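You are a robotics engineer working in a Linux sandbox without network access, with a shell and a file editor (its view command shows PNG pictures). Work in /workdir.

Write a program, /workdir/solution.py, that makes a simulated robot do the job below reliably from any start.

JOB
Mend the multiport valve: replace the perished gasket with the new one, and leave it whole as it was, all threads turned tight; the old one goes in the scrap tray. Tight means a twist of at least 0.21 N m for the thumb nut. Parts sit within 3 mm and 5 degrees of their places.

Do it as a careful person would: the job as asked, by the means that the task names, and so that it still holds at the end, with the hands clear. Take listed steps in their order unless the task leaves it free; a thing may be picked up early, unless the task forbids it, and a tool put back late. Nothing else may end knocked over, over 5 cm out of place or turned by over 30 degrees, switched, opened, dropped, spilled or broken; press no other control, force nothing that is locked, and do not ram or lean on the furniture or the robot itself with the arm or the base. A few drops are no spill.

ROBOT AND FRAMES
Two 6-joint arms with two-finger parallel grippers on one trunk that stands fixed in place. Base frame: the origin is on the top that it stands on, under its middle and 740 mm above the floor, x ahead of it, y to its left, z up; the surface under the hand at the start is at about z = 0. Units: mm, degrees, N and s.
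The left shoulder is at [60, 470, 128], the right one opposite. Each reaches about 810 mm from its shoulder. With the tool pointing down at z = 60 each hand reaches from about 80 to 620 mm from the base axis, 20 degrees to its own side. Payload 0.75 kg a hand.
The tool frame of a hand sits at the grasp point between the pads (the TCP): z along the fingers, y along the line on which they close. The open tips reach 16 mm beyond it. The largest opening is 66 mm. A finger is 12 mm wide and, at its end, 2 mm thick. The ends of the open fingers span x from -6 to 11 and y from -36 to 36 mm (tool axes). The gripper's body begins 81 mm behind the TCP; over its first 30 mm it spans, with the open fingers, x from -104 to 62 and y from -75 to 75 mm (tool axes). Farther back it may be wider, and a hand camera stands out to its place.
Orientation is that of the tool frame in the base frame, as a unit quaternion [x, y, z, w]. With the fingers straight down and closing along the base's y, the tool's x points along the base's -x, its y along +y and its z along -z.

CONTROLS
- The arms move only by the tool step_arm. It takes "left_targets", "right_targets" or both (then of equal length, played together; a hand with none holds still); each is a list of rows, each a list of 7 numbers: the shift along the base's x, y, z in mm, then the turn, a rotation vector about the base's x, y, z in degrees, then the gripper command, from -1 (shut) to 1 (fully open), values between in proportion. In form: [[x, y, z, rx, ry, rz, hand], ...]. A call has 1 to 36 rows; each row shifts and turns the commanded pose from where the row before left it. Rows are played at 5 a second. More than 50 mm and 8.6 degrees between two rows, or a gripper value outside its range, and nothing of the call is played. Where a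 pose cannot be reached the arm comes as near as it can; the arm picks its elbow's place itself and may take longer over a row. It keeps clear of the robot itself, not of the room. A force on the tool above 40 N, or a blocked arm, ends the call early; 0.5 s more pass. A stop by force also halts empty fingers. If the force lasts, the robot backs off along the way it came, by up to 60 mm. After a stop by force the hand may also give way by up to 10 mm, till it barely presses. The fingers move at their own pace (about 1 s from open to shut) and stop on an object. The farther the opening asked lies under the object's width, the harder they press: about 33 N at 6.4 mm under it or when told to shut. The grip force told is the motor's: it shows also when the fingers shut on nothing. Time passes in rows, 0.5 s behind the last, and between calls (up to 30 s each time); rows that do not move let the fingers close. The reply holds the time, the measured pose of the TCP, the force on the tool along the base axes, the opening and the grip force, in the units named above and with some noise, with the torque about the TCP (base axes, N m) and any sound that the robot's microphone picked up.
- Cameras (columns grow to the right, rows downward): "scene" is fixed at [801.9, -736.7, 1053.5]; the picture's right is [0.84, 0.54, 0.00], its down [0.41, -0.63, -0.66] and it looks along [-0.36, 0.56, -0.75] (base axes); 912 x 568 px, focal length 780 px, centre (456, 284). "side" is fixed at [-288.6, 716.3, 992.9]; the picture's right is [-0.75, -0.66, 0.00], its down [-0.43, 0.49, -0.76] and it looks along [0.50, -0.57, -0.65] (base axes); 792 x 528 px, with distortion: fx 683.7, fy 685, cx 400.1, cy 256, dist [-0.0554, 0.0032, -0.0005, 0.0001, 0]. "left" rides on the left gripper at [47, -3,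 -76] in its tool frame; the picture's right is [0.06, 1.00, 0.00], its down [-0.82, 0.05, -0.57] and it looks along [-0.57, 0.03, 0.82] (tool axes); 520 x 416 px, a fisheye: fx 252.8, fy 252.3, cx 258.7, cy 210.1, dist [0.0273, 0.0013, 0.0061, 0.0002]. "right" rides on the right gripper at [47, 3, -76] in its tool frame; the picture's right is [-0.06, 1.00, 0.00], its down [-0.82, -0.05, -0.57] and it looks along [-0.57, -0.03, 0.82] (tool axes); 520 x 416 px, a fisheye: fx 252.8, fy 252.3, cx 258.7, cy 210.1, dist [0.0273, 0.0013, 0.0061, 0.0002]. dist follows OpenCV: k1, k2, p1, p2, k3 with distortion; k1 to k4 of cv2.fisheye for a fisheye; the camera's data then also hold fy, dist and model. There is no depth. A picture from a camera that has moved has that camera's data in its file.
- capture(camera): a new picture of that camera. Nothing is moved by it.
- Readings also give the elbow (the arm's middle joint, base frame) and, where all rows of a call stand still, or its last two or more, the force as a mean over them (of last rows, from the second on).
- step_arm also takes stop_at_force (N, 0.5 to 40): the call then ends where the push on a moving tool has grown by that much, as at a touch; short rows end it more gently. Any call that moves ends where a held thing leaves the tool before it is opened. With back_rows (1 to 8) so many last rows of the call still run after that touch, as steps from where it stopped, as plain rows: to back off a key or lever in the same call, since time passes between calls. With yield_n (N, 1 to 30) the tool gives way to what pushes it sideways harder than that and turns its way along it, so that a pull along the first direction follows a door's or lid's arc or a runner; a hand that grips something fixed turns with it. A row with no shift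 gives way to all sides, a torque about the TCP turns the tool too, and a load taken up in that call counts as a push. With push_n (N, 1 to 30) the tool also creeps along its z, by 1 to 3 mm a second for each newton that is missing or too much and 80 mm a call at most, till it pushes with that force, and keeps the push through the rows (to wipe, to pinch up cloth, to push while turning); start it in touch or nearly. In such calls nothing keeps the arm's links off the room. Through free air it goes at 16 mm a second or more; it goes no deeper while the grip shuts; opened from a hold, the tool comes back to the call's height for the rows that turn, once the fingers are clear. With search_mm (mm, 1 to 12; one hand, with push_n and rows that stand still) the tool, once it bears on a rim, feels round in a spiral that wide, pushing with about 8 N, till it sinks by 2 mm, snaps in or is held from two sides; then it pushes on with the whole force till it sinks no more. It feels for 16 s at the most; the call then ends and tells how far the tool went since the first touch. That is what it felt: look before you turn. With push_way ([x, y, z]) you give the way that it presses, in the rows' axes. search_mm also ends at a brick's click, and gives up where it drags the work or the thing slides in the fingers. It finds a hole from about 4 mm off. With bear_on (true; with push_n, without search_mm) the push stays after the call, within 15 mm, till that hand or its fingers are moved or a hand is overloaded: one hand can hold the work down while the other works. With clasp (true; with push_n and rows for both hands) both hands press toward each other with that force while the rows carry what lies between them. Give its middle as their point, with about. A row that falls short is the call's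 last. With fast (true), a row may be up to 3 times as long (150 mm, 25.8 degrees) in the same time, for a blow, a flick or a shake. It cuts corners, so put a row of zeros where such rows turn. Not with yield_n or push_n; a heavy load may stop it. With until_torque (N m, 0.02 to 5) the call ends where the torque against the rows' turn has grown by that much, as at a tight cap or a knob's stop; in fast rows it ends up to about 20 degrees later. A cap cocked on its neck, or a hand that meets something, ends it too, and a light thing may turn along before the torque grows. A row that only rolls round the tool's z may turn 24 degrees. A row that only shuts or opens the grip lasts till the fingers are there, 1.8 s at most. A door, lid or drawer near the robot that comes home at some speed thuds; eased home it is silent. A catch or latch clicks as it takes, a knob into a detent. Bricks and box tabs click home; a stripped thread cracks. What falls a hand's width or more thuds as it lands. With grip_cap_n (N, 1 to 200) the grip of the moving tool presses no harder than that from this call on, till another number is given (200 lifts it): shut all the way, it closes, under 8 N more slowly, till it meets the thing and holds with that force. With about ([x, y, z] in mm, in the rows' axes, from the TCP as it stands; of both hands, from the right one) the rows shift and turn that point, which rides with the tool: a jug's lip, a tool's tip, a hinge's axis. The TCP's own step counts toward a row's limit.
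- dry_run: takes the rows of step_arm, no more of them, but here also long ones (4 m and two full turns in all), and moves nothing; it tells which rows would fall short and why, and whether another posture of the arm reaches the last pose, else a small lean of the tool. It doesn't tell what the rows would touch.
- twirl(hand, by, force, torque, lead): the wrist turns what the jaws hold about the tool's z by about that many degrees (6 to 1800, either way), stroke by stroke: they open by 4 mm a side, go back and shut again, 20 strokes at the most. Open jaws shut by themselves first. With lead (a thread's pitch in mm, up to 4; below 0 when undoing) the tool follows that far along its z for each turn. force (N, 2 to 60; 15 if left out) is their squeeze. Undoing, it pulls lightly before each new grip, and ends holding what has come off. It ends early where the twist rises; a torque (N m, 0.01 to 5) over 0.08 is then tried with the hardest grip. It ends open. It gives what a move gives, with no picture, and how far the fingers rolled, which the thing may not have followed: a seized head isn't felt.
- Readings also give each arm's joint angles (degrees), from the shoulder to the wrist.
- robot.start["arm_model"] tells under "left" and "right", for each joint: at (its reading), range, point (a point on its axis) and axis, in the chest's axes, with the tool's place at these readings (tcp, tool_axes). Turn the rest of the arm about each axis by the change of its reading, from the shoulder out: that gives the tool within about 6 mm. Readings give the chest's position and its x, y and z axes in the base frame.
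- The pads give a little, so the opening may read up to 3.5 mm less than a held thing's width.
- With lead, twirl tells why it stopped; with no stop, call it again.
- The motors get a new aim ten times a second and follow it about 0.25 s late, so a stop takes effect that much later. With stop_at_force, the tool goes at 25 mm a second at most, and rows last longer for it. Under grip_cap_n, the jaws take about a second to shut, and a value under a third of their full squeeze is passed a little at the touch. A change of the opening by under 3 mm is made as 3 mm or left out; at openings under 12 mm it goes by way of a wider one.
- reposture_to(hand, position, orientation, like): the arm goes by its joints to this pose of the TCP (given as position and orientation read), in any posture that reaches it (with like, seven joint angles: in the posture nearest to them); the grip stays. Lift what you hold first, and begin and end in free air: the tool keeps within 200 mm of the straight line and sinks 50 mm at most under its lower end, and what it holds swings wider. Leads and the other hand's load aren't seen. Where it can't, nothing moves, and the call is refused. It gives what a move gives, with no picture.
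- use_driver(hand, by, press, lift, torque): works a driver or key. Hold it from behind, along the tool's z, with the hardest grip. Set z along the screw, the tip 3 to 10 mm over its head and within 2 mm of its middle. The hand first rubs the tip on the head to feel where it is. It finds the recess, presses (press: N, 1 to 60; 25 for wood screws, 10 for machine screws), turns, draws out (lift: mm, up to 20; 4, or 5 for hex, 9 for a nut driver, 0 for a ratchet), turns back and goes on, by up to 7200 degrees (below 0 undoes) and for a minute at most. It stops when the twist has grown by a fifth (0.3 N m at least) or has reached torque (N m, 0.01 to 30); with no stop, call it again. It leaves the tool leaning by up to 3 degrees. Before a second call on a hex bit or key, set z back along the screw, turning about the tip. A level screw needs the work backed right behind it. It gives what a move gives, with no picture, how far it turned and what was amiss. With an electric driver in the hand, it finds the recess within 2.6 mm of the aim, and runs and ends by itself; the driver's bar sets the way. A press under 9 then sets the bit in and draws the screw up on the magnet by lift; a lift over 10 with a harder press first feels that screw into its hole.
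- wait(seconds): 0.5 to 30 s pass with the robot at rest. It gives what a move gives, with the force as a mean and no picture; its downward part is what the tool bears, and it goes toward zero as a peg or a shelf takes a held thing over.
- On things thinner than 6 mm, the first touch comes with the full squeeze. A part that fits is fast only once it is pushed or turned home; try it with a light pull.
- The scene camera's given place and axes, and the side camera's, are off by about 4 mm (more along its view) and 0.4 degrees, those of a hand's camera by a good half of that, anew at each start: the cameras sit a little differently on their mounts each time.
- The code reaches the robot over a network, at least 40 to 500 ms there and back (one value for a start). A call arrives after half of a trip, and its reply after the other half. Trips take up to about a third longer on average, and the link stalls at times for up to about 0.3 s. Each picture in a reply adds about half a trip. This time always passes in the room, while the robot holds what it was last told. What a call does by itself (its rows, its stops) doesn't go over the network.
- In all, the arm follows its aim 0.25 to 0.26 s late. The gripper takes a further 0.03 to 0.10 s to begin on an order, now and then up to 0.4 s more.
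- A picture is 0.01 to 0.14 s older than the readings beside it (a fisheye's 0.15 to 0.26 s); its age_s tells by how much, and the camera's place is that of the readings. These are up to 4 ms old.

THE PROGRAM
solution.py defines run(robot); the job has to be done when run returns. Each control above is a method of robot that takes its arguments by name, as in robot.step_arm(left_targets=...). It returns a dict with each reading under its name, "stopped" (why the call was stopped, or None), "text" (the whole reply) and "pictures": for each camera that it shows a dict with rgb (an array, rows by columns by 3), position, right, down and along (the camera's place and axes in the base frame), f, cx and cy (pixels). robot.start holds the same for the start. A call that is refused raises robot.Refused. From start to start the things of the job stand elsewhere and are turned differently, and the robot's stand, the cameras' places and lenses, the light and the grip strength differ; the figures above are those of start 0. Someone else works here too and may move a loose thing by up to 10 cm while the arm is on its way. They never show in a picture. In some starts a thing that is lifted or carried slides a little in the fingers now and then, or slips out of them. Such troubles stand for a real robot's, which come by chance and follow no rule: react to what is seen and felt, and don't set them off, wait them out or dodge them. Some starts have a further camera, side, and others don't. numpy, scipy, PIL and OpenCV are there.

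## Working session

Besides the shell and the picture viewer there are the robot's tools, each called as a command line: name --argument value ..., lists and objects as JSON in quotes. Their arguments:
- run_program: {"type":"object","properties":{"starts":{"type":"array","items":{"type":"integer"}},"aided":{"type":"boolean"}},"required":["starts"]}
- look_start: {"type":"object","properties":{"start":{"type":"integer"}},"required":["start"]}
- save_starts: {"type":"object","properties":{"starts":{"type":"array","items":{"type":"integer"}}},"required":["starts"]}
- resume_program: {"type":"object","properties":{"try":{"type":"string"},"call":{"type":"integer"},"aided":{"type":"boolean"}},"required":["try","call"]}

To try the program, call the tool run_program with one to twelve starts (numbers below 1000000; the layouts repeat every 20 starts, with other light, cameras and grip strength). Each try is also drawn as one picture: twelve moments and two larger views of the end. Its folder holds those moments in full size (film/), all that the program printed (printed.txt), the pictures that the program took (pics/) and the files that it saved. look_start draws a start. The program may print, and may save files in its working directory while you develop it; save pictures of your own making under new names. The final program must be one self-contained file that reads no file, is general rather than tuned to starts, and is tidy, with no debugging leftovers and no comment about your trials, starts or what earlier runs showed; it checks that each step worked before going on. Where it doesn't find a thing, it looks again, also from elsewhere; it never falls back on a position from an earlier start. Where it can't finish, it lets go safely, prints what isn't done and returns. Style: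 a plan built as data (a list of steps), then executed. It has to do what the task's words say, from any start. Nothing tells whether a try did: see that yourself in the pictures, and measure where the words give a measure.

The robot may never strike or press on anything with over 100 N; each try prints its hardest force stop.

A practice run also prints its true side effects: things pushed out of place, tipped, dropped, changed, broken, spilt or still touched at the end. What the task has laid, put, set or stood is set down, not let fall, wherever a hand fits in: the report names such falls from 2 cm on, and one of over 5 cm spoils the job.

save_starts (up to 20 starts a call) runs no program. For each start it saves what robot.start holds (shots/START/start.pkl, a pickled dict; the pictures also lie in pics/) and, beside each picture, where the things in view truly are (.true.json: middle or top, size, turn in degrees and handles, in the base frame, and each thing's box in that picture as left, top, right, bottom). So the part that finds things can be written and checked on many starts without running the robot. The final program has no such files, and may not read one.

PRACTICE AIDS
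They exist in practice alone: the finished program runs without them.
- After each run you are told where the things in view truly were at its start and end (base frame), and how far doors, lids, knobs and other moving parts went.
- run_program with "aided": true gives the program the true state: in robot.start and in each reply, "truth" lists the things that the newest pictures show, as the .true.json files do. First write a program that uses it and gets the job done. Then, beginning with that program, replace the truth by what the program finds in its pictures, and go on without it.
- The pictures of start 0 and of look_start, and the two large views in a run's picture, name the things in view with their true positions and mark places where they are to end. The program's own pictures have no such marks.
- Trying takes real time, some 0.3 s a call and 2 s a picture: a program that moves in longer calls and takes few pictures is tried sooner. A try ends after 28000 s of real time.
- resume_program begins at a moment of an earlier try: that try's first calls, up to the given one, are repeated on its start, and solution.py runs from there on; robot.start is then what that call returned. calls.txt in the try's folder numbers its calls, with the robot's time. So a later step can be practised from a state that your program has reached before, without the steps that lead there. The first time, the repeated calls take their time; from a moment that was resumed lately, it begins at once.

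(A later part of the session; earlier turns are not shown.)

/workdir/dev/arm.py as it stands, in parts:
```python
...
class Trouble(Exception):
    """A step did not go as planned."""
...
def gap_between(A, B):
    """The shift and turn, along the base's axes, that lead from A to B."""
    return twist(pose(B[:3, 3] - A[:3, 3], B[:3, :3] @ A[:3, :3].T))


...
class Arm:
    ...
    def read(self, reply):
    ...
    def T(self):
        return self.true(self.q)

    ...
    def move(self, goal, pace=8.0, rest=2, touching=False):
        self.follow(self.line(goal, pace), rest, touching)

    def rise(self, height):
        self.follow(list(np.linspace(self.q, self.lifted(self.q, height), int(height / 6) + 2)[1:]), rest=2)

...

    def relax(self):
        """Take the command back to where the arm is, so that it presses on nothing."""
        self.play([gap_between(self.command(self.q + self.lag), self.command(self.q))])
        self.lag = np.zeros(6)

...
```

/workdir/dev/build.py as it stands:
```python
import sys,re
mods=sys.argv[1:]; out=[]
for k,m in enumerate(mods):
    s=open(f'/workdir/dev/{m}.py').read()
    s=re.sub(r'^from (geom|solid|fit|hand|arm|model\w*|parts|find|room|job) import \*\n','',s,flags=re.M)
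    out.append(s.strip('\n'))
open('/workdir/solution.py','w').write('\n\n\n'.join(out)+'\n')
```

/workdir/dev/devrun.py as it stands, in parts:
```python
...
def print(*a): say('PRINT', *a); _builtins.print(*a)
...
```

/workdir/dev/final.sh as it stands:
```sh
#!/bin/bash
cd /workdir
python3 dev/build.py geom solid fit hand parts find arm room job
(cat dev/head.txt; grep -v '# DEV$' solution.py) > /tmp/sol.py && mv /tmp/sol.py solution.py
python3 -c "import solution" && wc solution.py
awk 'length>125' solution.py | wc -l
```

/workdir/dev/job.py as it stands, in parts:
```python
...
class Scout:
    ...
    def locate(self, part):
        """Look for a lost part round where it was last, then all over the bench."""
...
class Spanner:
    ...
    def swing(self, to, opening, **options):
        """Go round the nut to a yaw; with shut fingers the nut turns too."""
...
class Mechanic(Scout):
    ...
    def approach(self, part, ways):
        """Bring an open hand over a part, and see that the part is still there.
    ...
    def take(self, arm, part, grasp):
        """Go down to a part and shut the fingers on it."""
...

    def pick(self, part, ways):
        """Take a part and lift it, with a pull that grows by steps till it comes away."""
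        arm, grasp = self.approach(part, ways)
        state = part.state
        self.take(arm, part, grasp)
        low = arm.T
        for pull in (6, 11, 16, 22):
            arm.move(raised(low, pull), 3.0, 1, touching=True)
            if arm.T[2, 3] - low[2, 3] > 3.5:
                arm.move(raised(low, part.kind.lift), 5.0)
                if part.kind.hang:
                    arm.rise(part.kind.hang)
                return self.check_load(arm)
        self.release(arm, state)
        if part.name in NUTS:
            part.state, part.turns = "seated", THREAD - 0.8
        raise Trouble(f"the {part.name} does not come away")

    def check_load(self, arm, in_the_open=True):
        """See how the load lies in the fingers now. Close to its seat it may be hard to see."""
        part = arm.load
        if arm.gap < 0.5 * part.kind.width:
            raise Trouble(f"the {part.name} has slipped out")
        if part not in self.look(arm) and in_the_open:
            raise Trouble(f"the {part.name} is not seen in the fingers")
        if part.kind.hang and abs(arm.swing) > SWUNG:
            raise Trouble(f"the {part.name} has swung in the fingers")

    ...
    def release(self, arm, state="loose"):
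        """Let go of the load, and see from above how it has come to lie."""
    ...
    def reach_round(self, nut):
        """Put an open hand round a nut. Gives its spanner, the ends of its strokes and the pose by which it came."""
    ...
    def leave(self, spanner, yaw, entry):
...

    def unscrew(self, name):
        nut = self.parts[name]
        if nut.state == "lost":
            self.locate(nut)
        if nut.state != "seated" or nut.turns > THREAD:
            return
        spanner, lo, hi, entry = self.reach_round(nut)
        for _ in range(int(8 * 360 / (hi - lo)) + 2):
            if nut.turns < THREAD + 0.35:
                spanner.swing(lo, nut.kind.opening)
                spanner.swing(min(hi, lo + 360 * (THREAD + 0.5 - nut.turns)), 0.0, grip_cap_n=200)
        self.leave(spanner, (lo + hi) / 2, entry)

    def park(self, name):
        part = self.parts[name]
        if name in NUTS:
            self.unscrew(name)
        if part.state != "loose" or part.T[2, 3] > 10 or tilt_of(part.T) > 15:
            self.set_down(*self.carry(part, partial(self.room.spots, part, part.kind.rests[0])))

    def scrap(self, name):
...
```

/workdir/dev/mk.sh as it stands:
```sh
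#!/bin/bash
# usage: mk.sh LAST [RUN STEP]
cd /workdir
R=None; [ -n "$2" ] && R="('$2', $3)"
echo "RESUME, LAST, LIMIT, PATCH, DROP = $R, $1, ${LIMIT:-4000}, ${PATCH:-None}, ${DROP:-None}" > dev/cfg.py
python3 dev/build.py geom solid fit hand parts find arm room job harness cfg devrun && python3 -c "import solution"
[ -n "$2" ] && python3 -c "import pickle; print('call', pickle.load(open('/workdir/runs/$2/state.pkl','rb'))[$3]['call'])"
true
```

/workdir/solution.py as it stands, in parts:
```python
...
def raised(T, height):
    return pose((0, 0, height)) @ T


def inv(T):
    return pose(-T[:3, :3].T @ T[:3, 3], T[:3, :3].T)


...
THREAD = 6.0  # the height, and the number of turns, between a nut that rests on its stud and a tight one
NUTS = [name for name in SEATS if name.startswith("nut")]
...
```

View /workdir/runs/039_start101/film.png

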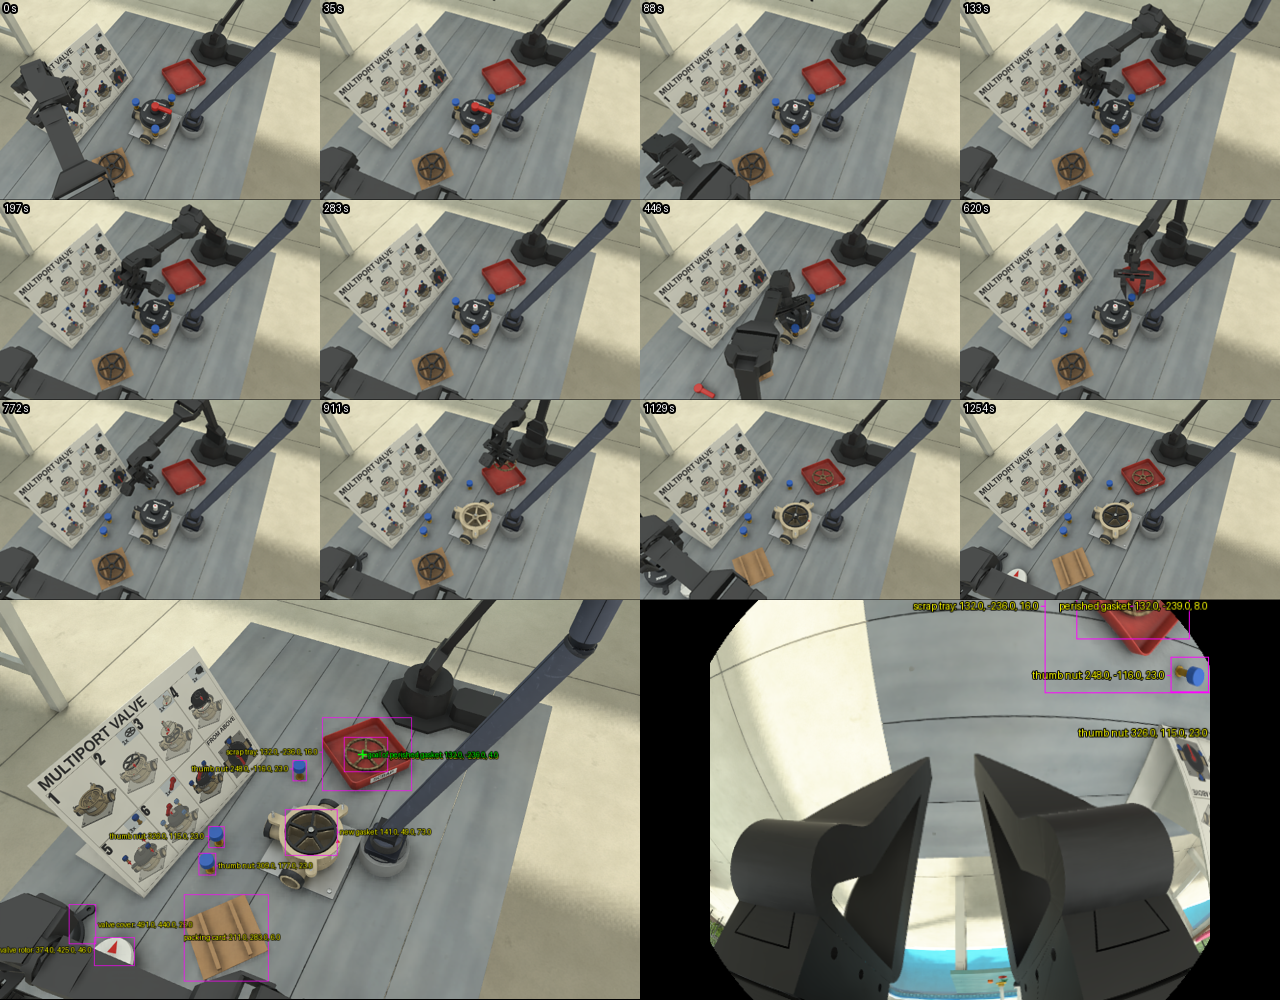

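```bash
cd /workdir; ls runs/039_start101/pics | grep png | tail -56 | head -18 | tr '\n' ' '; python3 - <<'EOF'
import cv2,glob,numpy as np
fs=sorted(glob.glob('runs/039_start101/pics/*.png'))[-47:-41]
print(fs)
ims=[cv2.imread(f) for f in fs]
cv2.imwrite('pics/v.png',np.vstack([np.hstack(ims[i:i+3]) for i in range(0,len(ims),3)]))
EOF
```

```text
353_left.png 356_right.png 365_right.png 367_right.png 368_right.png 379_right.png 382_left.png 393_left.png 396_left.png 398_left.png 409_left.png 421_left.png 425_left.png 428_left.png 438_left.png 444_left.png 446_left.png 448_left.png ['runs/039_start101/pics/398_left.png', 'runs/039_start101/pics/409_left.png', 'runs/039_start101/pics/421_left.png', 'runs/039_start101/pics/425_left.png', 'runs/039_start101/pics/428_left.png', 'runs/039_start101/pics/438_left.png']
```

View /workdir/pics/v.png

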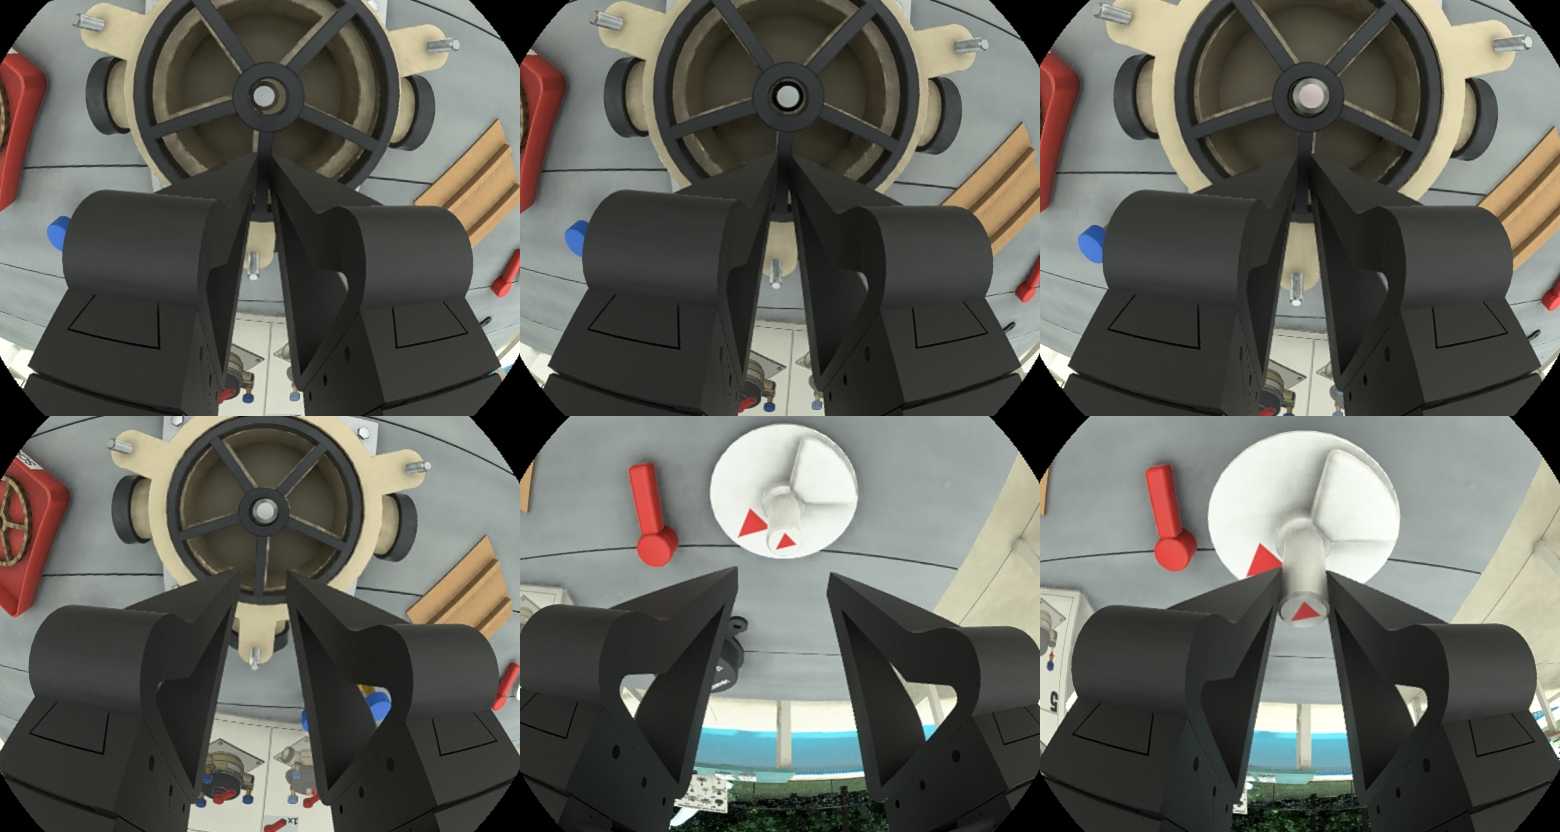

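```bash
cd /workdir; python3 - <<'EOF'
import cv2,glob,numpy as np
fs=sorted(glob.glob('runs/039_start101/pics/*.png'))[-41:-35]
print(fs)
ims=[cv2.imread(f) for f in fs]
cv2.imwrite('pics/v.png',np.vstack([np.hstack(ims[i:i+3]) for i in range(0,len(ims),3)]))
EOF
```

```text
['runs/039_start101/pics/444_left.png', 'runs/039_start101/pics/446_left.png', 'runs/039_start101/pics/448_left.png', 'runs/039_start101/pics/450_left.png', 'runs/039_start101/pics/452_left.png', 'runs/039_start101/pics/454_left.png']
```

View /workdir/pics/v.png

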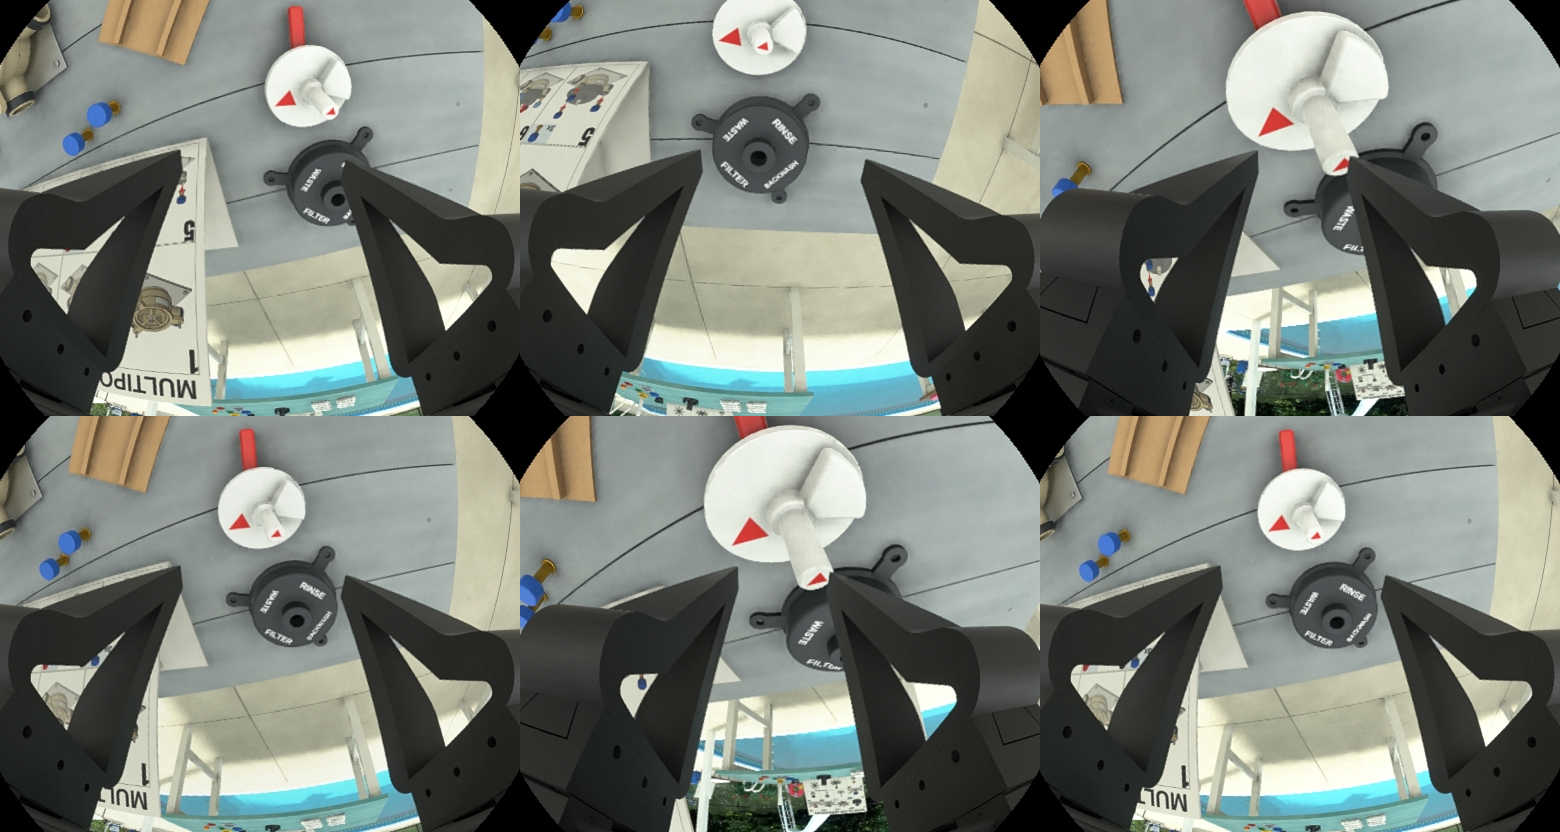

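```bash
cd /workdir
grep -H "PRINT" runs/0{2[0-9],3[0-7]}_*/say.txt | grep -i "left the tool\|slipped" | sed 's/say.txt:PRINT//' | cut -c6-110; cat dev/t42.py dev/t28.py dev/sim_look.py
```

```text
022_start0/ park cover: stopped in row 6 (left hand): the held thing left the tool; the commanded pose is
026_start15/ fit_in cover: stopped in row 7 (left hand): the held thing left the tool; the commanded pose
037_start48/ scrap old gasket: stopped in row 6 (right hand): the held thing left the tool; the commanded
037_start49/ park cover: stopped in row 34 (left hand): the held thing left the tool; the commanded pose 
# nuts fallen from their studs, or moved from their parking places: which can be taken?
from t28 import *
import collections, room as RM
def cases(s,n=4):
    rng=np.random.default_rng(s); arms,room,P,V=setup(s); out=[]
    def scatter(part,home,lo,hi,k,tag):
        for _ in range(200):
            T=flat(*(home[:2,3]+polar(rng.uniform(lo,hi),rng.uniform(0,360))[:2]),0,rng.uniform(0,360))@part.kind.rests[k]
            if room.space(apply(T,part.kind.shell),part).min()>0.5:
                out.append((s,tag,part.name,k,T,{m:(p.T.copy(),p.state) for m,p in P.items()})); return
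    for m in ['lever',*NUTS,'cover','rotor']:
        goals=lambda a:room.spots(P[m],P[m].kind.rests[0],a)
        if m in NUTS:
            P[m].T=raised(P[m].T,6)
            for k in (1,2,3): scatter(P[m],P[m].T,30,110,k,'stud')
        arm,g,q=room.choose(P[m],goals); P[m].T,P[m].state=room.deliver(arm,P[m],g,goals(arm),0.3)[0],'loose'
    P['old gasket'].T=raised(P['tray'].T,4); P['old gasket'].state='loose'
    for m in ['new gasket','rotor','cover',*NUTS,'lever']:
        for k in ((0,1,3) if m in NUTS else (0,0) if m!='new gasket' else ()): scatter(P[m],P[m].T,70,100,k,'park')
        P[m].T,P[m].state=V@SEATS[m],'seated'
    return out
def test(case):
    s,tag,m,k,T,snap=case; arms,room,P,V=setup(s)
    for n,(t,st) in snap.items(): P[n].T,P[n].state=t,st
    p=P[m]; p.T,p.state=T,'loose'; t0=time.time()
    anywhere=lambda a:[[T]]
    c=room.choose(p,anywhere)
    gap=room.space(apply(T,p.kind.shell),p).min(); near=min(room.standing(p),key=lambda o:distance(o.kind.solids,apply(inv(o.T)@T,p.kind.shell)).min())
    return c is not None,gap,near.name,time.time()-t0
if __name__=='__main__':
    from multiprocessing import Pool; import os
    pool=Pool(2)
    if not os.path.exists('/tmp/c42.pkl'): pickle.dump(sum(pool.map(cases,range(20)),[]),open('/tmp/c42.pkl','wb'))
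    cs=pickle.load(open('/tmp/c42.pkl','rb'))
    if len(sys.argv)>1: cs=[c for c,r in zip(cs,pickle.load(open('/tmp/r42.pkl','rb'))) if not r[0]]
    res=pool.map(test,cs,2)
    if len(sys.argv)==1: pickle.dump(res,open('/tmp/r42.pkl','wb'))
    st=collections.defaultdict(lambda:[0,0])
    for c,r in zip(cs,res): e=st[c[1],c[2][:3],c[3]]; e[0]+=not r[0]; e[1]+=1
    print(dict(st))
    print(' | '.join(f'{c[0]} {c[1][0]} {c[2]} k{c[3]} {c[4][:2,3]} {r[1]:.0f}:{r[2]}' for c,r in zip(cs,res) if not r[0] and c[1]=='park'))
from t22 import *
from room import *
np.set_printoptions(suppress=True, precision=0, linewidth=200)
def setup(s):
    st=pickle.load(open(f'/workdir/shots/{s}/start.pkl','rb')); tr=truth(s)
    class R: start=st
    arms=[Arm(R,x) for x in('left','right')]; room=Room(arms); P=room.parts; V=tr['valve']
    P['body'].T,P['body'].state=V,'fixed'
    for n in SEATS: P[n].T,P[n].state=V@SEATS[n],'seated'
    for n,k in (('new gasket','gasket'),('tray','tray'),('leaflet','leaflet'),('card','card')): P[n].T,P[n].state=tr[k],'loose'
    room.floor.bare[:]=1
    return arms,room,P,V
def desc(arm,T): return f'{arm.side[0]} h{heading(T):.0f} l{180-tilt_of(T):.0f}'
if __name__=='__main__':
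  for s in map(int,sys.argv[1:]):
    arms,room,P,V=setup(s); out=[]; print('start',s,V[:2,3])
    def carry(n,goals,state):
        t=time.time(); c=room.choose(P[n],goals)
        if not c: out.append(f'{n}: NONE'); return
        arm,g,q=c; goal,q2=room.deliver(arm,P[n],g,goals(arm),0.3)
        arm.q=q; arm.load,arm.hold,P[n].state=P[n],inv(g),'held'; path=room.route(arm,q2); arm.load=None
        out.append(f'{n}: {desc(arm,P[n].T@g)}->{goal[:2,3]} {len(path)}r {time.time()-t:.1f}s'); P[n].T,P[n].state=goal,state
    park=lambda n: carry(n,lambda a:room.spots(P[n],P[n].kind.rests[0],a),'loose')
    seat=lambda n: carry(n,lambda a:[[raised(V@SEATS[n],6*(n in NUTS))@flat(0,0,0,y) for y in np.arange(0,360,P[n].kind.period or 15)]],'seated')
    park('lever')
    for n in NUTS:
        t=time.time(); sw=room.sweep(P[n],V@SEATS[n]); out.append(f'[{desc(sw[0],sw[1])} {sw[2]} {time.time()-t:.1f}s]' if sw else '[NONE]'); P[n].T=raised(P[n].T,6); park(n)
    park('cover'); park('rotor'); print('  ',' | '.join(out)); out=[]
    carry('old gasket',lambda a:[[flat(*P['tray'].T[:2,3],4,y) for y in range(0,360,15)]],'loose')
    for n in ['new gasket','rotor','cover',*NUTS,'lever']: seat(n)
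    print('  ',' | '.join(out))
from offl import *
import job, time
from job import *
LOG=[]
job.say=lambda *a: LOG.append(' '.join(f'{x:.2f}' if isinstance(x,float) else str(x) for x in a))
for n in ('note_view','note_look','note_spot','note_arm','note_sink','note_swing'): setattr(job,n,lambda *a: None)
class Fake(Arm):
    T=None
    def learn(s,*a): pass
    def view(s): return s._v
_C={}
def setup(run,c,step=None):
    if run not in _C: _C.clear(); _C[run]=load(run)
    st,log,states=_C[run]; v,d=view_at(log,states,c)
    S=states[max(k for k in states if isinstance(k,int) and states[k]['call']<c)]
    m=Mechanic.__new__(Mechanic); m.arms=[]
    for ad in S['arms']:
        a=Fake.__new__(Fake); a.__dict__.update(ad); a.load=None; a.limits[4,0]=CROOK; m.arms.append(a)
    m.room=Room(m.arms); m.parts=m.room.parts; m.body=m.parts['body']
    m.room.floor.bare,m.room.floor.paper=(x.astype(np.float32) for x in S['floor'])
    for n,(T,s) in d['parts'].items(): m.parts[n].T,m.parts[n].state=T.copy(),s
    a=next(a for a in m.arms if a.side==d['side']); a.T,a.mount,a.gap,a._v=d['T'],d['mount'],d['gap'],v
    if d['load']: a.load=m.parts[d['load']]; a.hold=inv(a.T)@a.load.T; a.grasp=inv(a.hold)
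    m.busy=a
    return m,a
if __name__=='__main__':
    for arg in sys.argv[1:]:
        run,cs=arg.split(':')
        for c in cs.split(','):
            m,a=setup(run,int(c)); LOG.clear(); t=time.time(); seen=m.look(a)
            print(run,c,a.load and a.load.name,'seen',a.load in seen,a.load and f'swing {a.swing:.0f} tilt {tilt_of(a.load.T):.0f}',f'{time.time()-t:.1f}s',LOG)
            if a.load and abs(a.swing)>14:
                t=time.time(); poses=m.room.draw(a); print('   draw',[(T[:3,3].round(0).tolist(),round(180-tilt_of(T))) for T in poses[::-6][::-1]],f'{time.time()-t:.1f}s')
```

```bash
cd /workdir/dev; cat ed.py; cp job.py job_v5.py; python3 - <<'EOF'
from ed import *
import re
s=open('job.py').read()
a=s.index("    def pick(self, part, ways):"); b=s.index("    def check_load(self")
s=s[:a]+'''    def pick(self, part, ways):
        """Take a part and lift it."""
        arm, grasp = self.approach(part, ways)
        state = part.state
        self.take(arm, part, grasp)
        if not arm.pull((6, 11, 16, 22)):
            self.release(arm, state)
            if part.name in NUTS:
                part.state, part.turns = "seated", THREAD - 0.8
            raise Trouble(f"the {part.name} does not come away")
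        arm.move(raised(part.T @ grasp, part.kind.lift), 5.0)
        if part.kind.hang:
            arm.rise(part.kind.hang)
        self.check_load(arm)

'''+s[b:]
a=s.index("    def unscrew(self, name):"); b=s.index("    def park(self, name):")
s=s[:a]+'''    def unscrew(self, name):
        """Undo a nut. The last strokes end with a pull, so that the fingers never open round a nut that is free."""
        nut = self.parts[name]
        if nut.state == "lost":
            self.locate(nut)
        if nut.state != "seated":
            return
        spanner, lo, hi, entry = self.reach_round(nut)
        arm = spanner.arm
        for _ in range(int(8 * 360 / (hi - lo)) + 2):
            spanner.swing(lo, nut.kind.opening)
            spanner.swing(min(hi, lo + max(90, 360 * (THREAD + 0.4 - nut.turns))), 0.0, grip_cap_n=200)
            if nut.turns > THREAD - 0.7 and arm.pull((5, 9)):
                arm.load, arm.grasp, arm.hold, nut.state = nut, spanner.grasp, inv(spanner.grasp), "held"
                arm.rise(nut.kind.lift)
                return self.check_load(arm)
        self.leave(spanner, (lo + hi) / 2, entry)
        raise Trouble(f"{name} does not come off")

'''+s[b:]
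s=s.replace('''                self.unscrew(name)
                nut.state = "loose"
''','''                self.unscrew(name)
''')
open('job.py','w').write(s)
s=open('arm.py').read()
s=s.replace('''    def relax(self):''','''    def pull(self, heights):
        """Pull up on what the fingers are shut on, harder by steps; tell whether it came away."""
        low = self.T
        for height in heights:
            self.move(raised(low, height), 3.0, 1, touching=True)
            say("pull", height, gap_between(low, self.T)[:3], self.borne)  # DEV
            if self.T[2, 3] - low[2, 3] > 3.5:
                return True
        self.relax()
        return False

    def relax(self):''')
open('arm.py','w').write(s)
EOF
diff job_v5.py job.py | head -5; ./mk.sh 7; grep -n "^RESUME" ../solution.py
```

```text
def sub(f, pairs):
    s = open(f).read()
    for a, b in pairs:
        assert s.count(a) == 1, (f, a, s.count(a))
        s = s.replace(a, b)
    open(f, 'w').write(s)
def swap(f, first, until, new):
    s = open(f).read(); assert s.count(first) == 1, (first, s.count(first))
    a = s.index(first); b = s.index(until, a + 1)
    open(f, 'w').write(s[:a] + new + s[b:])
295c295
<         """Take a part and lift it, with a pull that grows by steps till it comes away."""
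---
>         """Take a part and lift it."""
299,310c299,307
1896:RESUME, LAST, LIMIT, PATCH, DROP = None, 7, 4000, None, None
```

run_program --starts '[61,62,63,64,66,67,71,73,75,65,70,74]' --aided true

```text
start 61: the program ran to its end; ended at 732 s after 244 calls; force stops 0; side effects: none; picture: runs/040_start61/film.png
truly, at the start (base frame, mm): new gasket middle [211.0, 283.0, 16.0], turned -119.0 degrees; valve cover middle [158.0, 50.0, 100.0], turned -90.0 degrees; thumb nut middle [224.0, 50.0, 104.0], turned -90.0 degrees; thumb nut middle [105.0, 126.0, 104.0], turned -90.0 degrees; thumb nut middle [105.0, -26.0, 104.0], turned -90.0 degrees; selector lever middle [114.0, 50.0, 139.0], turned -90.0 degrees; valve scrap top [129.0, -236.0, 4.0], turned -128.0 degrees; packing card middle [211.0, 283.0, 6.0], turned -129.0 degrees; leaflet middle [465.0, 65.0, 133.0], turned -96.0 degrees; scrap tray middle [129.0, -236.0, 16.0], turned -128.0 degrees
truly, at the end (base frame, mm): new gasket middle [211.0, 283.0, 16.0], turned -119.0 degrees; valve rotor middle [140.0, 50.0, 110.0], turned -90.0 degrees; valve cover middle [158.0, 50.0, 100.0], turned -90.0 degrees; thumb nut middle [249.0, -112.0, 23.0], turned -138.0 degrees; thumb nut middle [305.0, 179.0, 23.0], turned 150.0 degrees; thumb nut middle [275.0, -55.0, 23.0], turned 94.0 degrees; selector lever middle [318.0, 429.0, 9.0], turned -91.0 degrees; valve scrap top [129.0, -236.0, 4.0], turned -128.0 degrees; leaflet middle [465.0, 65.0, 133.0], turned -96.0 degrees; scrap tray middle [129.0, -236.0, 16.0], turned -128.0 degrees; packing card middle [211.0, 283.0, 6.0], turned -129.0 degrees
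reached the end #244 t=731 real 519

start 62: the program ran to its end; ended at 768 s after 246 calls; force stops 0; side effects: none; picture: runs/040_start62/film.png
truly, at the start (base frame, mm): new gasket middle [142.0, 255.0, 16.0], turned -100.0 degrees; valve cover middle [158.0, 0.0, 100.0], turned -90.0 degrees; thumb nut middle [224.0, 0.0, 104.0], turned -90.0 degrees; thumb nut middle [105.0, 76.0, 104.0], turned -90.0 degrees; thumb nut middle [104.0, -76.0, 104.0], turned -90.0 degrees; selector lever middle [114.0, 0.0, 139.0], turned -90.0 degrees; valve scrap top [131.0, -189.0, 4.0], turned -88.0 degrees; leaflet middle [496.0, -25.0, 133.0], turned -87.0 degrees; scrap tray middle [131.0, -189.0, 16.0], turned -88.0 degrees; packing card middle [142.0, 255.0, 6.0], turned -110.0 degrees
truly, at the end (base frame, mm): new gasket middle [142.0, 255.0, 16.0], turned -100.0 degrees; valve rotor middle [140.0, 0.0, 110.0], turned -90.0 degrees; valve cover middle [158.0, 0.0, 100.0], turned -90.0 degrees; thumb nut middle [241.0, 160.0, 23.0], turned -74.0 degrees; thumb nut middle [311.0, 85.0, 23.0], turned -166.0 degrees; thumb nut middle [308.0, -81.0, 23.0], turned 72.0 degrees; selector lever middle [344.0, 301.0, 9.0], turned 46.0 degrees; valve scrap top [131.0, -189.0, 4.0], turned -88.0 degrees; leaflet middle [496.0, -25.0, 133.0], turned -87.0 degrees; scrap tray middle [131.0, -189.0, 16.0], turned -88.0 degrees; packing card middle [142.0, 255.0, 6.0], turned -110.0 degrees
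reached the end #246 t=767 real 540

start 63: the program ran to its end; ended at 631 s after 207 calls; force stops 0; side effects: none; picture: runs/040_start63/film.png
truly, at the start (base frame, mm): new gasket middle [348.0, 163.0, 16.0], turned -47.0 degrees; valve cover middle [258.0, 0.0, 100.0], turned -90.0 degrees; thumb nut middle [324.0, 0.0, 104.0], turned -90.0 degrees; thumb nut middle [205.0, 76.0, 104.0], turned -90.0 degrees; thumb nut middle [205.0, -76.0, 104.0], turned -90.0 degrees; selector lever middle [214.0, 0.0, 139.0], turned -90.0 degrees; valve scrap top [236.0, -319.0, 4.0], turned -56.0 degrees; packing card middle [348.0, 163.0, 6.0], turned -57.0 degrees; scrap tray middle [236.0, -319.0, 16.0], turned -56.0 degrees; leaflet middle [596.0, -19.0, 133.0], turned -83.0 degrees
truly, at the end (base frame, mm): new gasket middle [348.0, 163.0, 16.0], turned -47.0 degrees; valve rotor middle [240.0, 0.0, 110.0], turned -91.0 degrees; valve cover middle [258.0, 0.0, 100.0], turned -90.0 degrees; thumb nut middle [216.0, 211.0, 23.0], turned -98.0 degrees; thumb nut middle [143.0, 180.0, 23.0], turned -140.0 degrees; thumb nut middle [164.0, -173.0, 23.0], turned -155.0 degrees; selector lever middle [377.0, -216.0, 9.0], turned -89.0 degrees; valve scrap top [236.0, -319.0, 4.0], turned -56.0 degrees; scrap tray middle [236.0, -319.0, 16.0], turned -56.0 degrees; packing card middle [348.0, 163.0, 6.0], turned -57.0 degrees; leaflet middle [596.0, -19.0, 133.0], turned -83.0 degrees
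reached the end #207 t=631 real 461

start 64: the program ran to its end; ended at 643 s after 210 calls; force stops 0; side effects: none; picture: runs/040_start64/film.png
truly, at the start (base frame, mm): new gasket middle [188.0, 271.0, 16.0], turned -81.0 degrees; valve cover middle [208.0, 0.0, 100.0], turned -90.0 degrees; thumb nut middle [274.0, 0.0, 104.0], turned -90.0 degrees; thumb nut middle [155.0, 76.0, 104.0], turned -90.0 degrees; thumb nut middle [155.0, -76.0, 104.0], turned -90.0 degrees; selector lever middle [164.0, 0.0, 139.0], turned -90.0 degrees; valve scrap top [169.0, -233.0, 4.0], turned -129.0 degrees; leaflet middle [516.0, 87.0, 133.0], turned -108.0 degrees; packing card middle [188.0, 271.0, 6.0], turned -91.0 degrees; scrap tray middle [169.0, -233.0, 16.0], turned -129.0 degrees
truly, at the end (base frame, mm): new gasket middle [188.0, 271.0, 16.0], turned -81.0 degrees; valve rotor middle [190.0, 0.0, 110.0], turned -90.0 degrees; valve cover middle [208.0, 0.0, 100.0], turned -90.0 degrees; thumb nut middle [276.0, -158.0, 23.0], turned -127.0 degrees; thumb nut middle [276.0, 163.0, 23.0], turned -143.0 degrees; thumb nut middle [276.0, -339.0, 23.0], turned -138.0 degrees; selector lever middle [390.0, -258.0, 9.0], turned -88.0 degrees; valve scrap top [169.0, -233.0, 4.0], turned -129.0 degrees; scrap tray middle [169.0, -233.0, 16.0], turned -129.0 degrees; packing card middle [188.0, 271.0, 6.0], turned -91.0 degrees
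reached the end #210 t=642 real 474

start 66: the program ran to its end; ended at 628 s after 208 calls; force stops 0; side effects: none; picture: runs/040_start66/film.png
truly, at the start (base frame, mm): new gasket middle [330.0, 341.0, 16.0], turned -100.0 degrees; valve cover middle [258.0, 50.0, 100.0], turned -90.0 degrees; thumb nut middle [324.0, 50.0, 104.0], turned -90.0 degrees; thumb nut middle [205.0, 126.0, 104.0], turned -90.0 degrees; thumb nut middle [205.0, -26.0, 104.0], turned -90.0 degrees; selector lever middle [214.0, 50.0, 139.0], turned -90.0 degrees; valve scrap top [200.0, -208.0, 4.0], turned -123.0 degrees; packing card middle [330.0, 341.0, 6.0], turned -110.0 degrees; leaflet middle [572.0, -4.0, 133.0], turned -91.0 degrees; scrap tray middle [200.0, -208.0, 16.0], turned -123.0 degrees
truly, at the end (base frame, mm): new gasket middle [330.0, 341.0, 16.0], turned -100.0 degrees; valve rotor middle [240.0, 49.0, 110.0], turned -90.0 degrees; valve cover middle [258.0, 50.0, 100.0], turned -90.0 degrees; thumb nut middle [393.0, 159.0, 23.0], turned -97.0 degrees; thumb nut middle [333.0, 212.0, 23.0], turned -90.0 degrees; thumb nut middle [252.0, 244.0, 23.0], turned -76.0 degrees; selector lever middle [162.0, 284.0, 9.0], turned -135.0 degrees; valve scrap top [200.0, -208.0, 4.0], turned -123.0 degrees; packing card middle [330.0, 341.0, 6.0], turned -110.0 degrees; scrap tray middle [200.0, -208.0, 16.0], turned -123.0 degrees; leaflet middle [572.0, -4.0, 133.0], turned -91.0 degrees
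reached the end #208 t=628 real 470

start 67: the program ran to its end; ended at 695 s after 215 calls; force stops 0; side effects: none; picture: runs/040_start67/film.png
truly, at the start (base frame, mm): new gasket middle [352.0, 239.0, 16.0], turned -65.0 degrees; valve cover middle [308.0, 0.0, 100.0], turned -90.0 degrees; thumb nut middle [374.0, 0.0, 104.0], turned -90.0 degrees; thumb nut middle [255.0, 76.0, 104.0], turned -90.0 degrees; thumb nut middle [254.0, -76.0, 104.0], turned -90.0 degrees; selector lever middle [264.0, 0.0, 139.0], turned -90.0 degrees; valve scrap top [303.0, -261.0, 4.0], turned -80.0 degrees; packing card middle [352.0, 239.0, 6.0], turned -75.0 degrees; scrap tray middle [303.0, -261.0, 16.0], turned -80.0 degrees; leaflet middle [603.0, 103.0, 133.0], turned -83.0 degrees
truly, at the end (base frame, mm): new gasket middle [352.0, 239.0, 16.0], turned -65.0 degrees; valve rotor middle [290.0, 0.0, 110.0], turned -90.0 degrees; valve cover middle [308.0, 0.0, 100.0], turned -90.0 degrees; thumb nut middle [425.0, -139.0, 23.0], turned -82.0 degrees; thumb nut middle [200.0, 178.0, 23.0], turned -88.0 degrees; thumb nut middle [157.0, -151.0, 23.0], turned -84.0 degrees; selector lever middle [459.0, -225.0, 9.0], turned -90.0 degrees; valve scrap top [303.0, -261.0, 4.0], turned -80.0 degrees; scrap tray middle [303.0, -261.0, 16.0], turned -80.0 degrees; packing card middle [352.0, 239.0, 6.0], turned -75.0 degrees
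reached the end #215 t=695 real 510

start 71: the program ran to its end; ended at 633 s after 206 calls; force stops 0; side effects: none; picture: runs/040_start71/film.png
truly, at the start (base frame, mm): new gasket middle [277.0, 148.0, 16.0], turned -50.0 degrees; valve cover middle [308.0, -50.0, 100.0], turned -90.0 degrees; thumb nut middle [374.0, -50.0, 104.0], turned -90.0 degrees; thumb nut middle [255.0, 26.0, 104.0], turned -90.0 degrees; thumb nut middle [254.0, -126.0, 104.0], turned -90.0 degrees; selector lever middle [264.0, -50.0, 139.0], turned -90.0 degrees; valve scrap top [407.0, -218.0, 4.0], turned -58.0 degrees; packing card middle [277.0, 148.0, 6.0], turned -60.0 degrees; scrap tray middle [407.0, -218.0, 16.0], turned -58.0 degrees; leaflet middle [642.0, 0.0, 133.0], turned -93.0 degrees
truly, at the end (base frame, mm): new gasket middle [277.0, 148.0, 16.0], turned -50.0 degrees; valve rotor middle [290.0, -50.0, 110.0], turned -90.0 degrees; valve cover middle [308.0, -50.0, 100.0], turned -90.0 degrees; thumb nut middle [262.0, -278.0, 23.0], turned -117.0 degrees; thumb nut middle [407.0, 119.0, 23.0], turned -88.0 degrees; thumb nut middle [147.0, -179.0, 23.0], turned -87.0 degrees; selector lever middle [146.0, -272.0, 9.0], turned -42.0 degrees; valve scrap top [407.0, -218.0, 4.0], turned -58.0 degrees; scrap tray middle [407.0, -218.0, 16.0], turned -58.0 degrees; packing card middle [277.0, 148.0, 6.0], turned -60.0 degrees
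reached the end #206 t=633 real 471

start 73: the program ran to its end; ended at 633 s after 199 calls; force stops 0; side effects: none; picture: runs/040_start73/film.png
truly, at the start (base frame, mm): new gasket middle [260.0, 120.0, 16.0], turned -61.0 degrees; valve cover middle [258.0, -50.0, 100.0], turned -90.0 degrees; thumb nut middle [324.0, -50.0, 104.0], turned -90.0 degrees; thumb nut middle [205.0, 26.0, 104.0], turned -90.0 degrees; thumb nut middle [204.0, -126.0, 104.0], turned -90.0 degrees; selector lever middle [214.0, -50.0, 139.0], turned -90.0 degrees; valve scrap top [276.0, -277.0, 4.0], turned -128.0 degrees; packing card middle [260.0, 120.0, 6.0], turned -71.0 degrees; scrap tray middle [276.0, -277.0, 16.0], turned -128.0 degrees; leaflet middle [568.0, 47.0, 133.0], turned -91.0 degrees
truly, at the end (base frame, mm): new gasket middle [260.0, 120.0, 16.0], turned -61.0 degrees; valve rotor middle [240.0, -50.0, 110.0], turned -90.0 degrees; valve cover middle [258.0, -50.0, 100.0], turned -90.0 degrees; thumb nut middle [400.0, -156.0, 23.0], turned -112.0 degrees; thumb nut middle [391.0, 103.0, 23.0], turned -73.0 degrees; thumb nut middle [139.0, -217.0, 23.0], turned -82.0 degrees; selector lever middle [489.0, -313.0, 9.0], turned -89.0 degrees; valve scrap top [276.0, -277.0, 4.0], turned -128.0 degrees; scrap tray middle [276.0, -277.0, 16.0], turned -128.0 degrees; packing card middle [260.0, 120.0, 6.0], turned -71.0 degrees
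reached the end #199 t=633 real 481

start 75: the program ran to its end; ended at 689 s after 210 calls; force stops 0; side effects: none; picture: runs/040_start75/film.png
truly, at the start (base frame, mm): new gasket middle [228.0, 228.0, 16.0], turned -78.0 degrees; valve cover middle [208.0, -50.0, 100.0], turned -90.0 degrees; thumb nut middle [274.0, -50.0, 104.0], turned -90.0 degrees; thumb nut middle [155.0, 26.0, 104.0], turned -90.0 degrees; thumb nut middle [154.0, -126.0, 104.0], turned -90.0 degrees; selector lever middle [164.0, -50.0, 139.0], turned -90.0 degrees; valve scrap top [259.0, -288.0, 4.0], turned -101.0 degrees; scrap tray middle [259.0, -288.0, 16.0], turned -101.0 degrees; leaflet middle [542.0, 12.0, 133.0], turned -78.0 degrees; packing card middle [228.0, 228.0, 6.0], turned -88.0 degrees
truly, at the end (base frame, mm): new gasket middle [228.0, 228.0, 16.0], turned -78.0 degrees; valve rotor middle [190.0, -50.0, 110.0], turned -90.0 degrees; valve cover middle [208.0, -50.0, 100.0], turned -90.0 degrees; thumb nut middle [369.0, -119.0, 23.0], turned -114.0 degrees; thumb nut middle [312.0, 108.0, 23.0], turned -162.0 degrees; thumb nut middle [122.0, -244.0, 23.0], turned -155.0 degrees; selector lever middle [445.0, -362.0, 9.0], turned -90.0 degrees; valve scrap top [259.0, -288.0, 4.0], turned -101.0 degrees; scrap tray middle [259.0, -288.0, 16.0], turned -101.0 degrees; packing card middle [228.0, 228.0, 6.0], turned -88.0 degrees
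reached the end #210 t=689 real 512

start 65: the program ran to its end; ended at 740 s after 250 calls; force stops 0; side effects: none; picture: runs/040_start65/film.png
truly, at the start (base frame, mm): new gasket middle [173.0, 269.0, 16.0], turned -66.0 degrees; valve cover middle [158.0, 50.0, 100.0], turned -90.0 degrees; thumb nut middle [224.0, 50.0, 104.0], turned -90.0 degrees; thumb nut middle [105.0, 126.0, 104.0], turned -90.0 degrees; thumb nut middle [105.0, -26.0, 104.0], turned -90.0 degrees; selector lever middle [114.0, 50.0, 139.0], turned -90.0 degrees; valve scrap top [176.0, -177.0, 4.0], turned -101.0 degrees; packing card middle [173.0, 269.0, 6.0], turned -76.0 degrees; leaflet middle [466.0, 21.0, 133.0], turned -88.0 degrees; scrap tray middle [176.0, -177.0, 16.0], turned -101.0 degrees
truly, at the end (base frame, mm): new gasket middle [173.0, 269.0, 16.0], turned -66.0 degrees; valve rotor middle [140.0, 51.0, 110.0], turned -90.0 degrees; valve cover middle [158.0, 50.0, 100.0], turned -90.0 degrees; thumb nut middle [297.0, 162.0, 23.0], turned -88.0 degrees; thumb nut middle [298.0, 246.0, 23.0], turned -154.0 degrees; thumb nut middle [284.0, -49.0, 23.0], turned -110.0 degrees; selector lever middle [306.0, 381.0, 9.0], turned -91.0 degrees; valve scrap top [176.0, -177.0, 4.0], turned -101.0 degrees; scrap tray middle [176.0, -177.0, 16.0], turned -101.0 degrees; leaflet middle [466.0, 21.0, 133.0], turned -88.0 degrees; packing card middle [173.0, 269.0, 6.0], turned -76.0 degrees
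reached the end #250 t=739 real 526

start 70: the program ran to its end; ended at 735 s after 221 calls; force stops 0; side effects: none; picture: runs/040_start70/film.png
truly, at the start (base frame, mm): new gasket middle [248.0, 274.0, 16.0], turned -75.0 degrees; valve cover middle [308.0, 0.0, 100.0], turned -90.0 degrees; thumb nut middle [374.0, 0.0, 104.0], turned -90.0 degrees; thumb nut middle [255.0, 76.0, 104.0], turned -90.0 degrees; thumb nut middle [254.0, -76.0, 104.0], turned -90.0 degrees; selector lever middle [264.0, 0.0, 139.0], turned -90.0 degrees; valve scrap top [287.0, -323.0, 4.0], turned -84.0 degrees; packing card middle [248.0, 274.0, 6.0], turned -85.0 degrees; scrap tray middle [287.0, -323.0, 16.0], turned -84.0 degrees; leaflet middle [596.0, -3.0, 133.0], turned -94.0 degrees
truly, at the end (base frame, mm): new gasket middle [248.0, 274.0, 16.0], turned -75.0 degrees; valve rotor middle [290.0, 0.0, 110.0], turned -90.0 degrees; valve cover middle [308.0, 0.0, 100.0], turned -90.0 degrees; thumb nut middle [392.0, -165.0, 23.0], turned -106.0 degrees; thumb nut middle [347.0, 169.0, 23.0], turned -88.0 degrees; thumb nut middle [187.0, -162.0, 23.0], turned -130.0 degrees; selector lever middle [504.0, -344.0, 9.0], turned -91.0 degrees; valve scrap top [287.0, -323.0, 4.0], turned -84.0 degrees; scrap tray middle [287.0, -323.0, 16.0], turned -84.0 degrees; packing card middle [248.0, 274.0, 6.0], turned -85.0 degrees; leaflet middle [596.0, -3.0, 133.0], turned -94.0 degrees
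reached the end #221 t=735 real 522

start 74: the program ran to its end; ended at 702 s after 230 calls; force stops 0; side effects: none; picture: runs/040_start74/film.png
truly, at the start (base frame, mm): new gasket middle [203.0, 236.0, 16.0], turned -105.0 degrees; valve cover middle [258.0, -50.0, 100.0], turned -90.0 degrees; thumb nut middle [324.0, -50.0, 104.0], turned -90.0 degrees; thumb nut middle [205.0, 26.0, 104.0], turned -90.0 degrees; thumb nut middle [204.0, -126.0, 104.0], turned -90.0 degrees; selector lever middle [214.0, -50.0, 139.0], turned -90.0 degrees; valve scrap top [251.0, -262.0, 4.0], turned -77.0 degrees; scrap tray middle [251.0, -262.0, 16.0], turned -77.0 degrees; leaflet middle [536.0, 39.0, 133.0], turned -98.0 degrees; packing card middle [203.0, 236.0, 6.0], turned -115.0 degrees
truly, at the end (base frame, mm): new gasket middle [203.0, 236.0, 16.0], turned -105.0 degrees; valve rotor middle [240.0, -51.0, 110.0], turned -90.0 degrees; valve cover middle [258.0, -50.0, 100.0], turned -90.0 degrees; thumb nut middle [415.0, -355.0, 23.0], turned -162.0 degrees; thumb nut middle [409.0, -290.0, 23.0], turned -139.0 degrees; thumb nut middle [304.0, -405.0, 23.0], turned -174.0 degrees; selector lever middle [522.0, -282.0, 9.0], turned 134.0 degrees; valve scrap top [251.0, -262.0, 4.0], turned -77.0 degrees; scrap tray middle [251.0, -262.0, 16.0], turned -77.0 degrees; packing card middle [203.0, 236.0, 6.0], turned -115.0 degrees
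park lever: stopped in row 18 (right hand): the held thing left the tool; the commanded pose is now the measured one
reached the end #230 t=702 real 505
```

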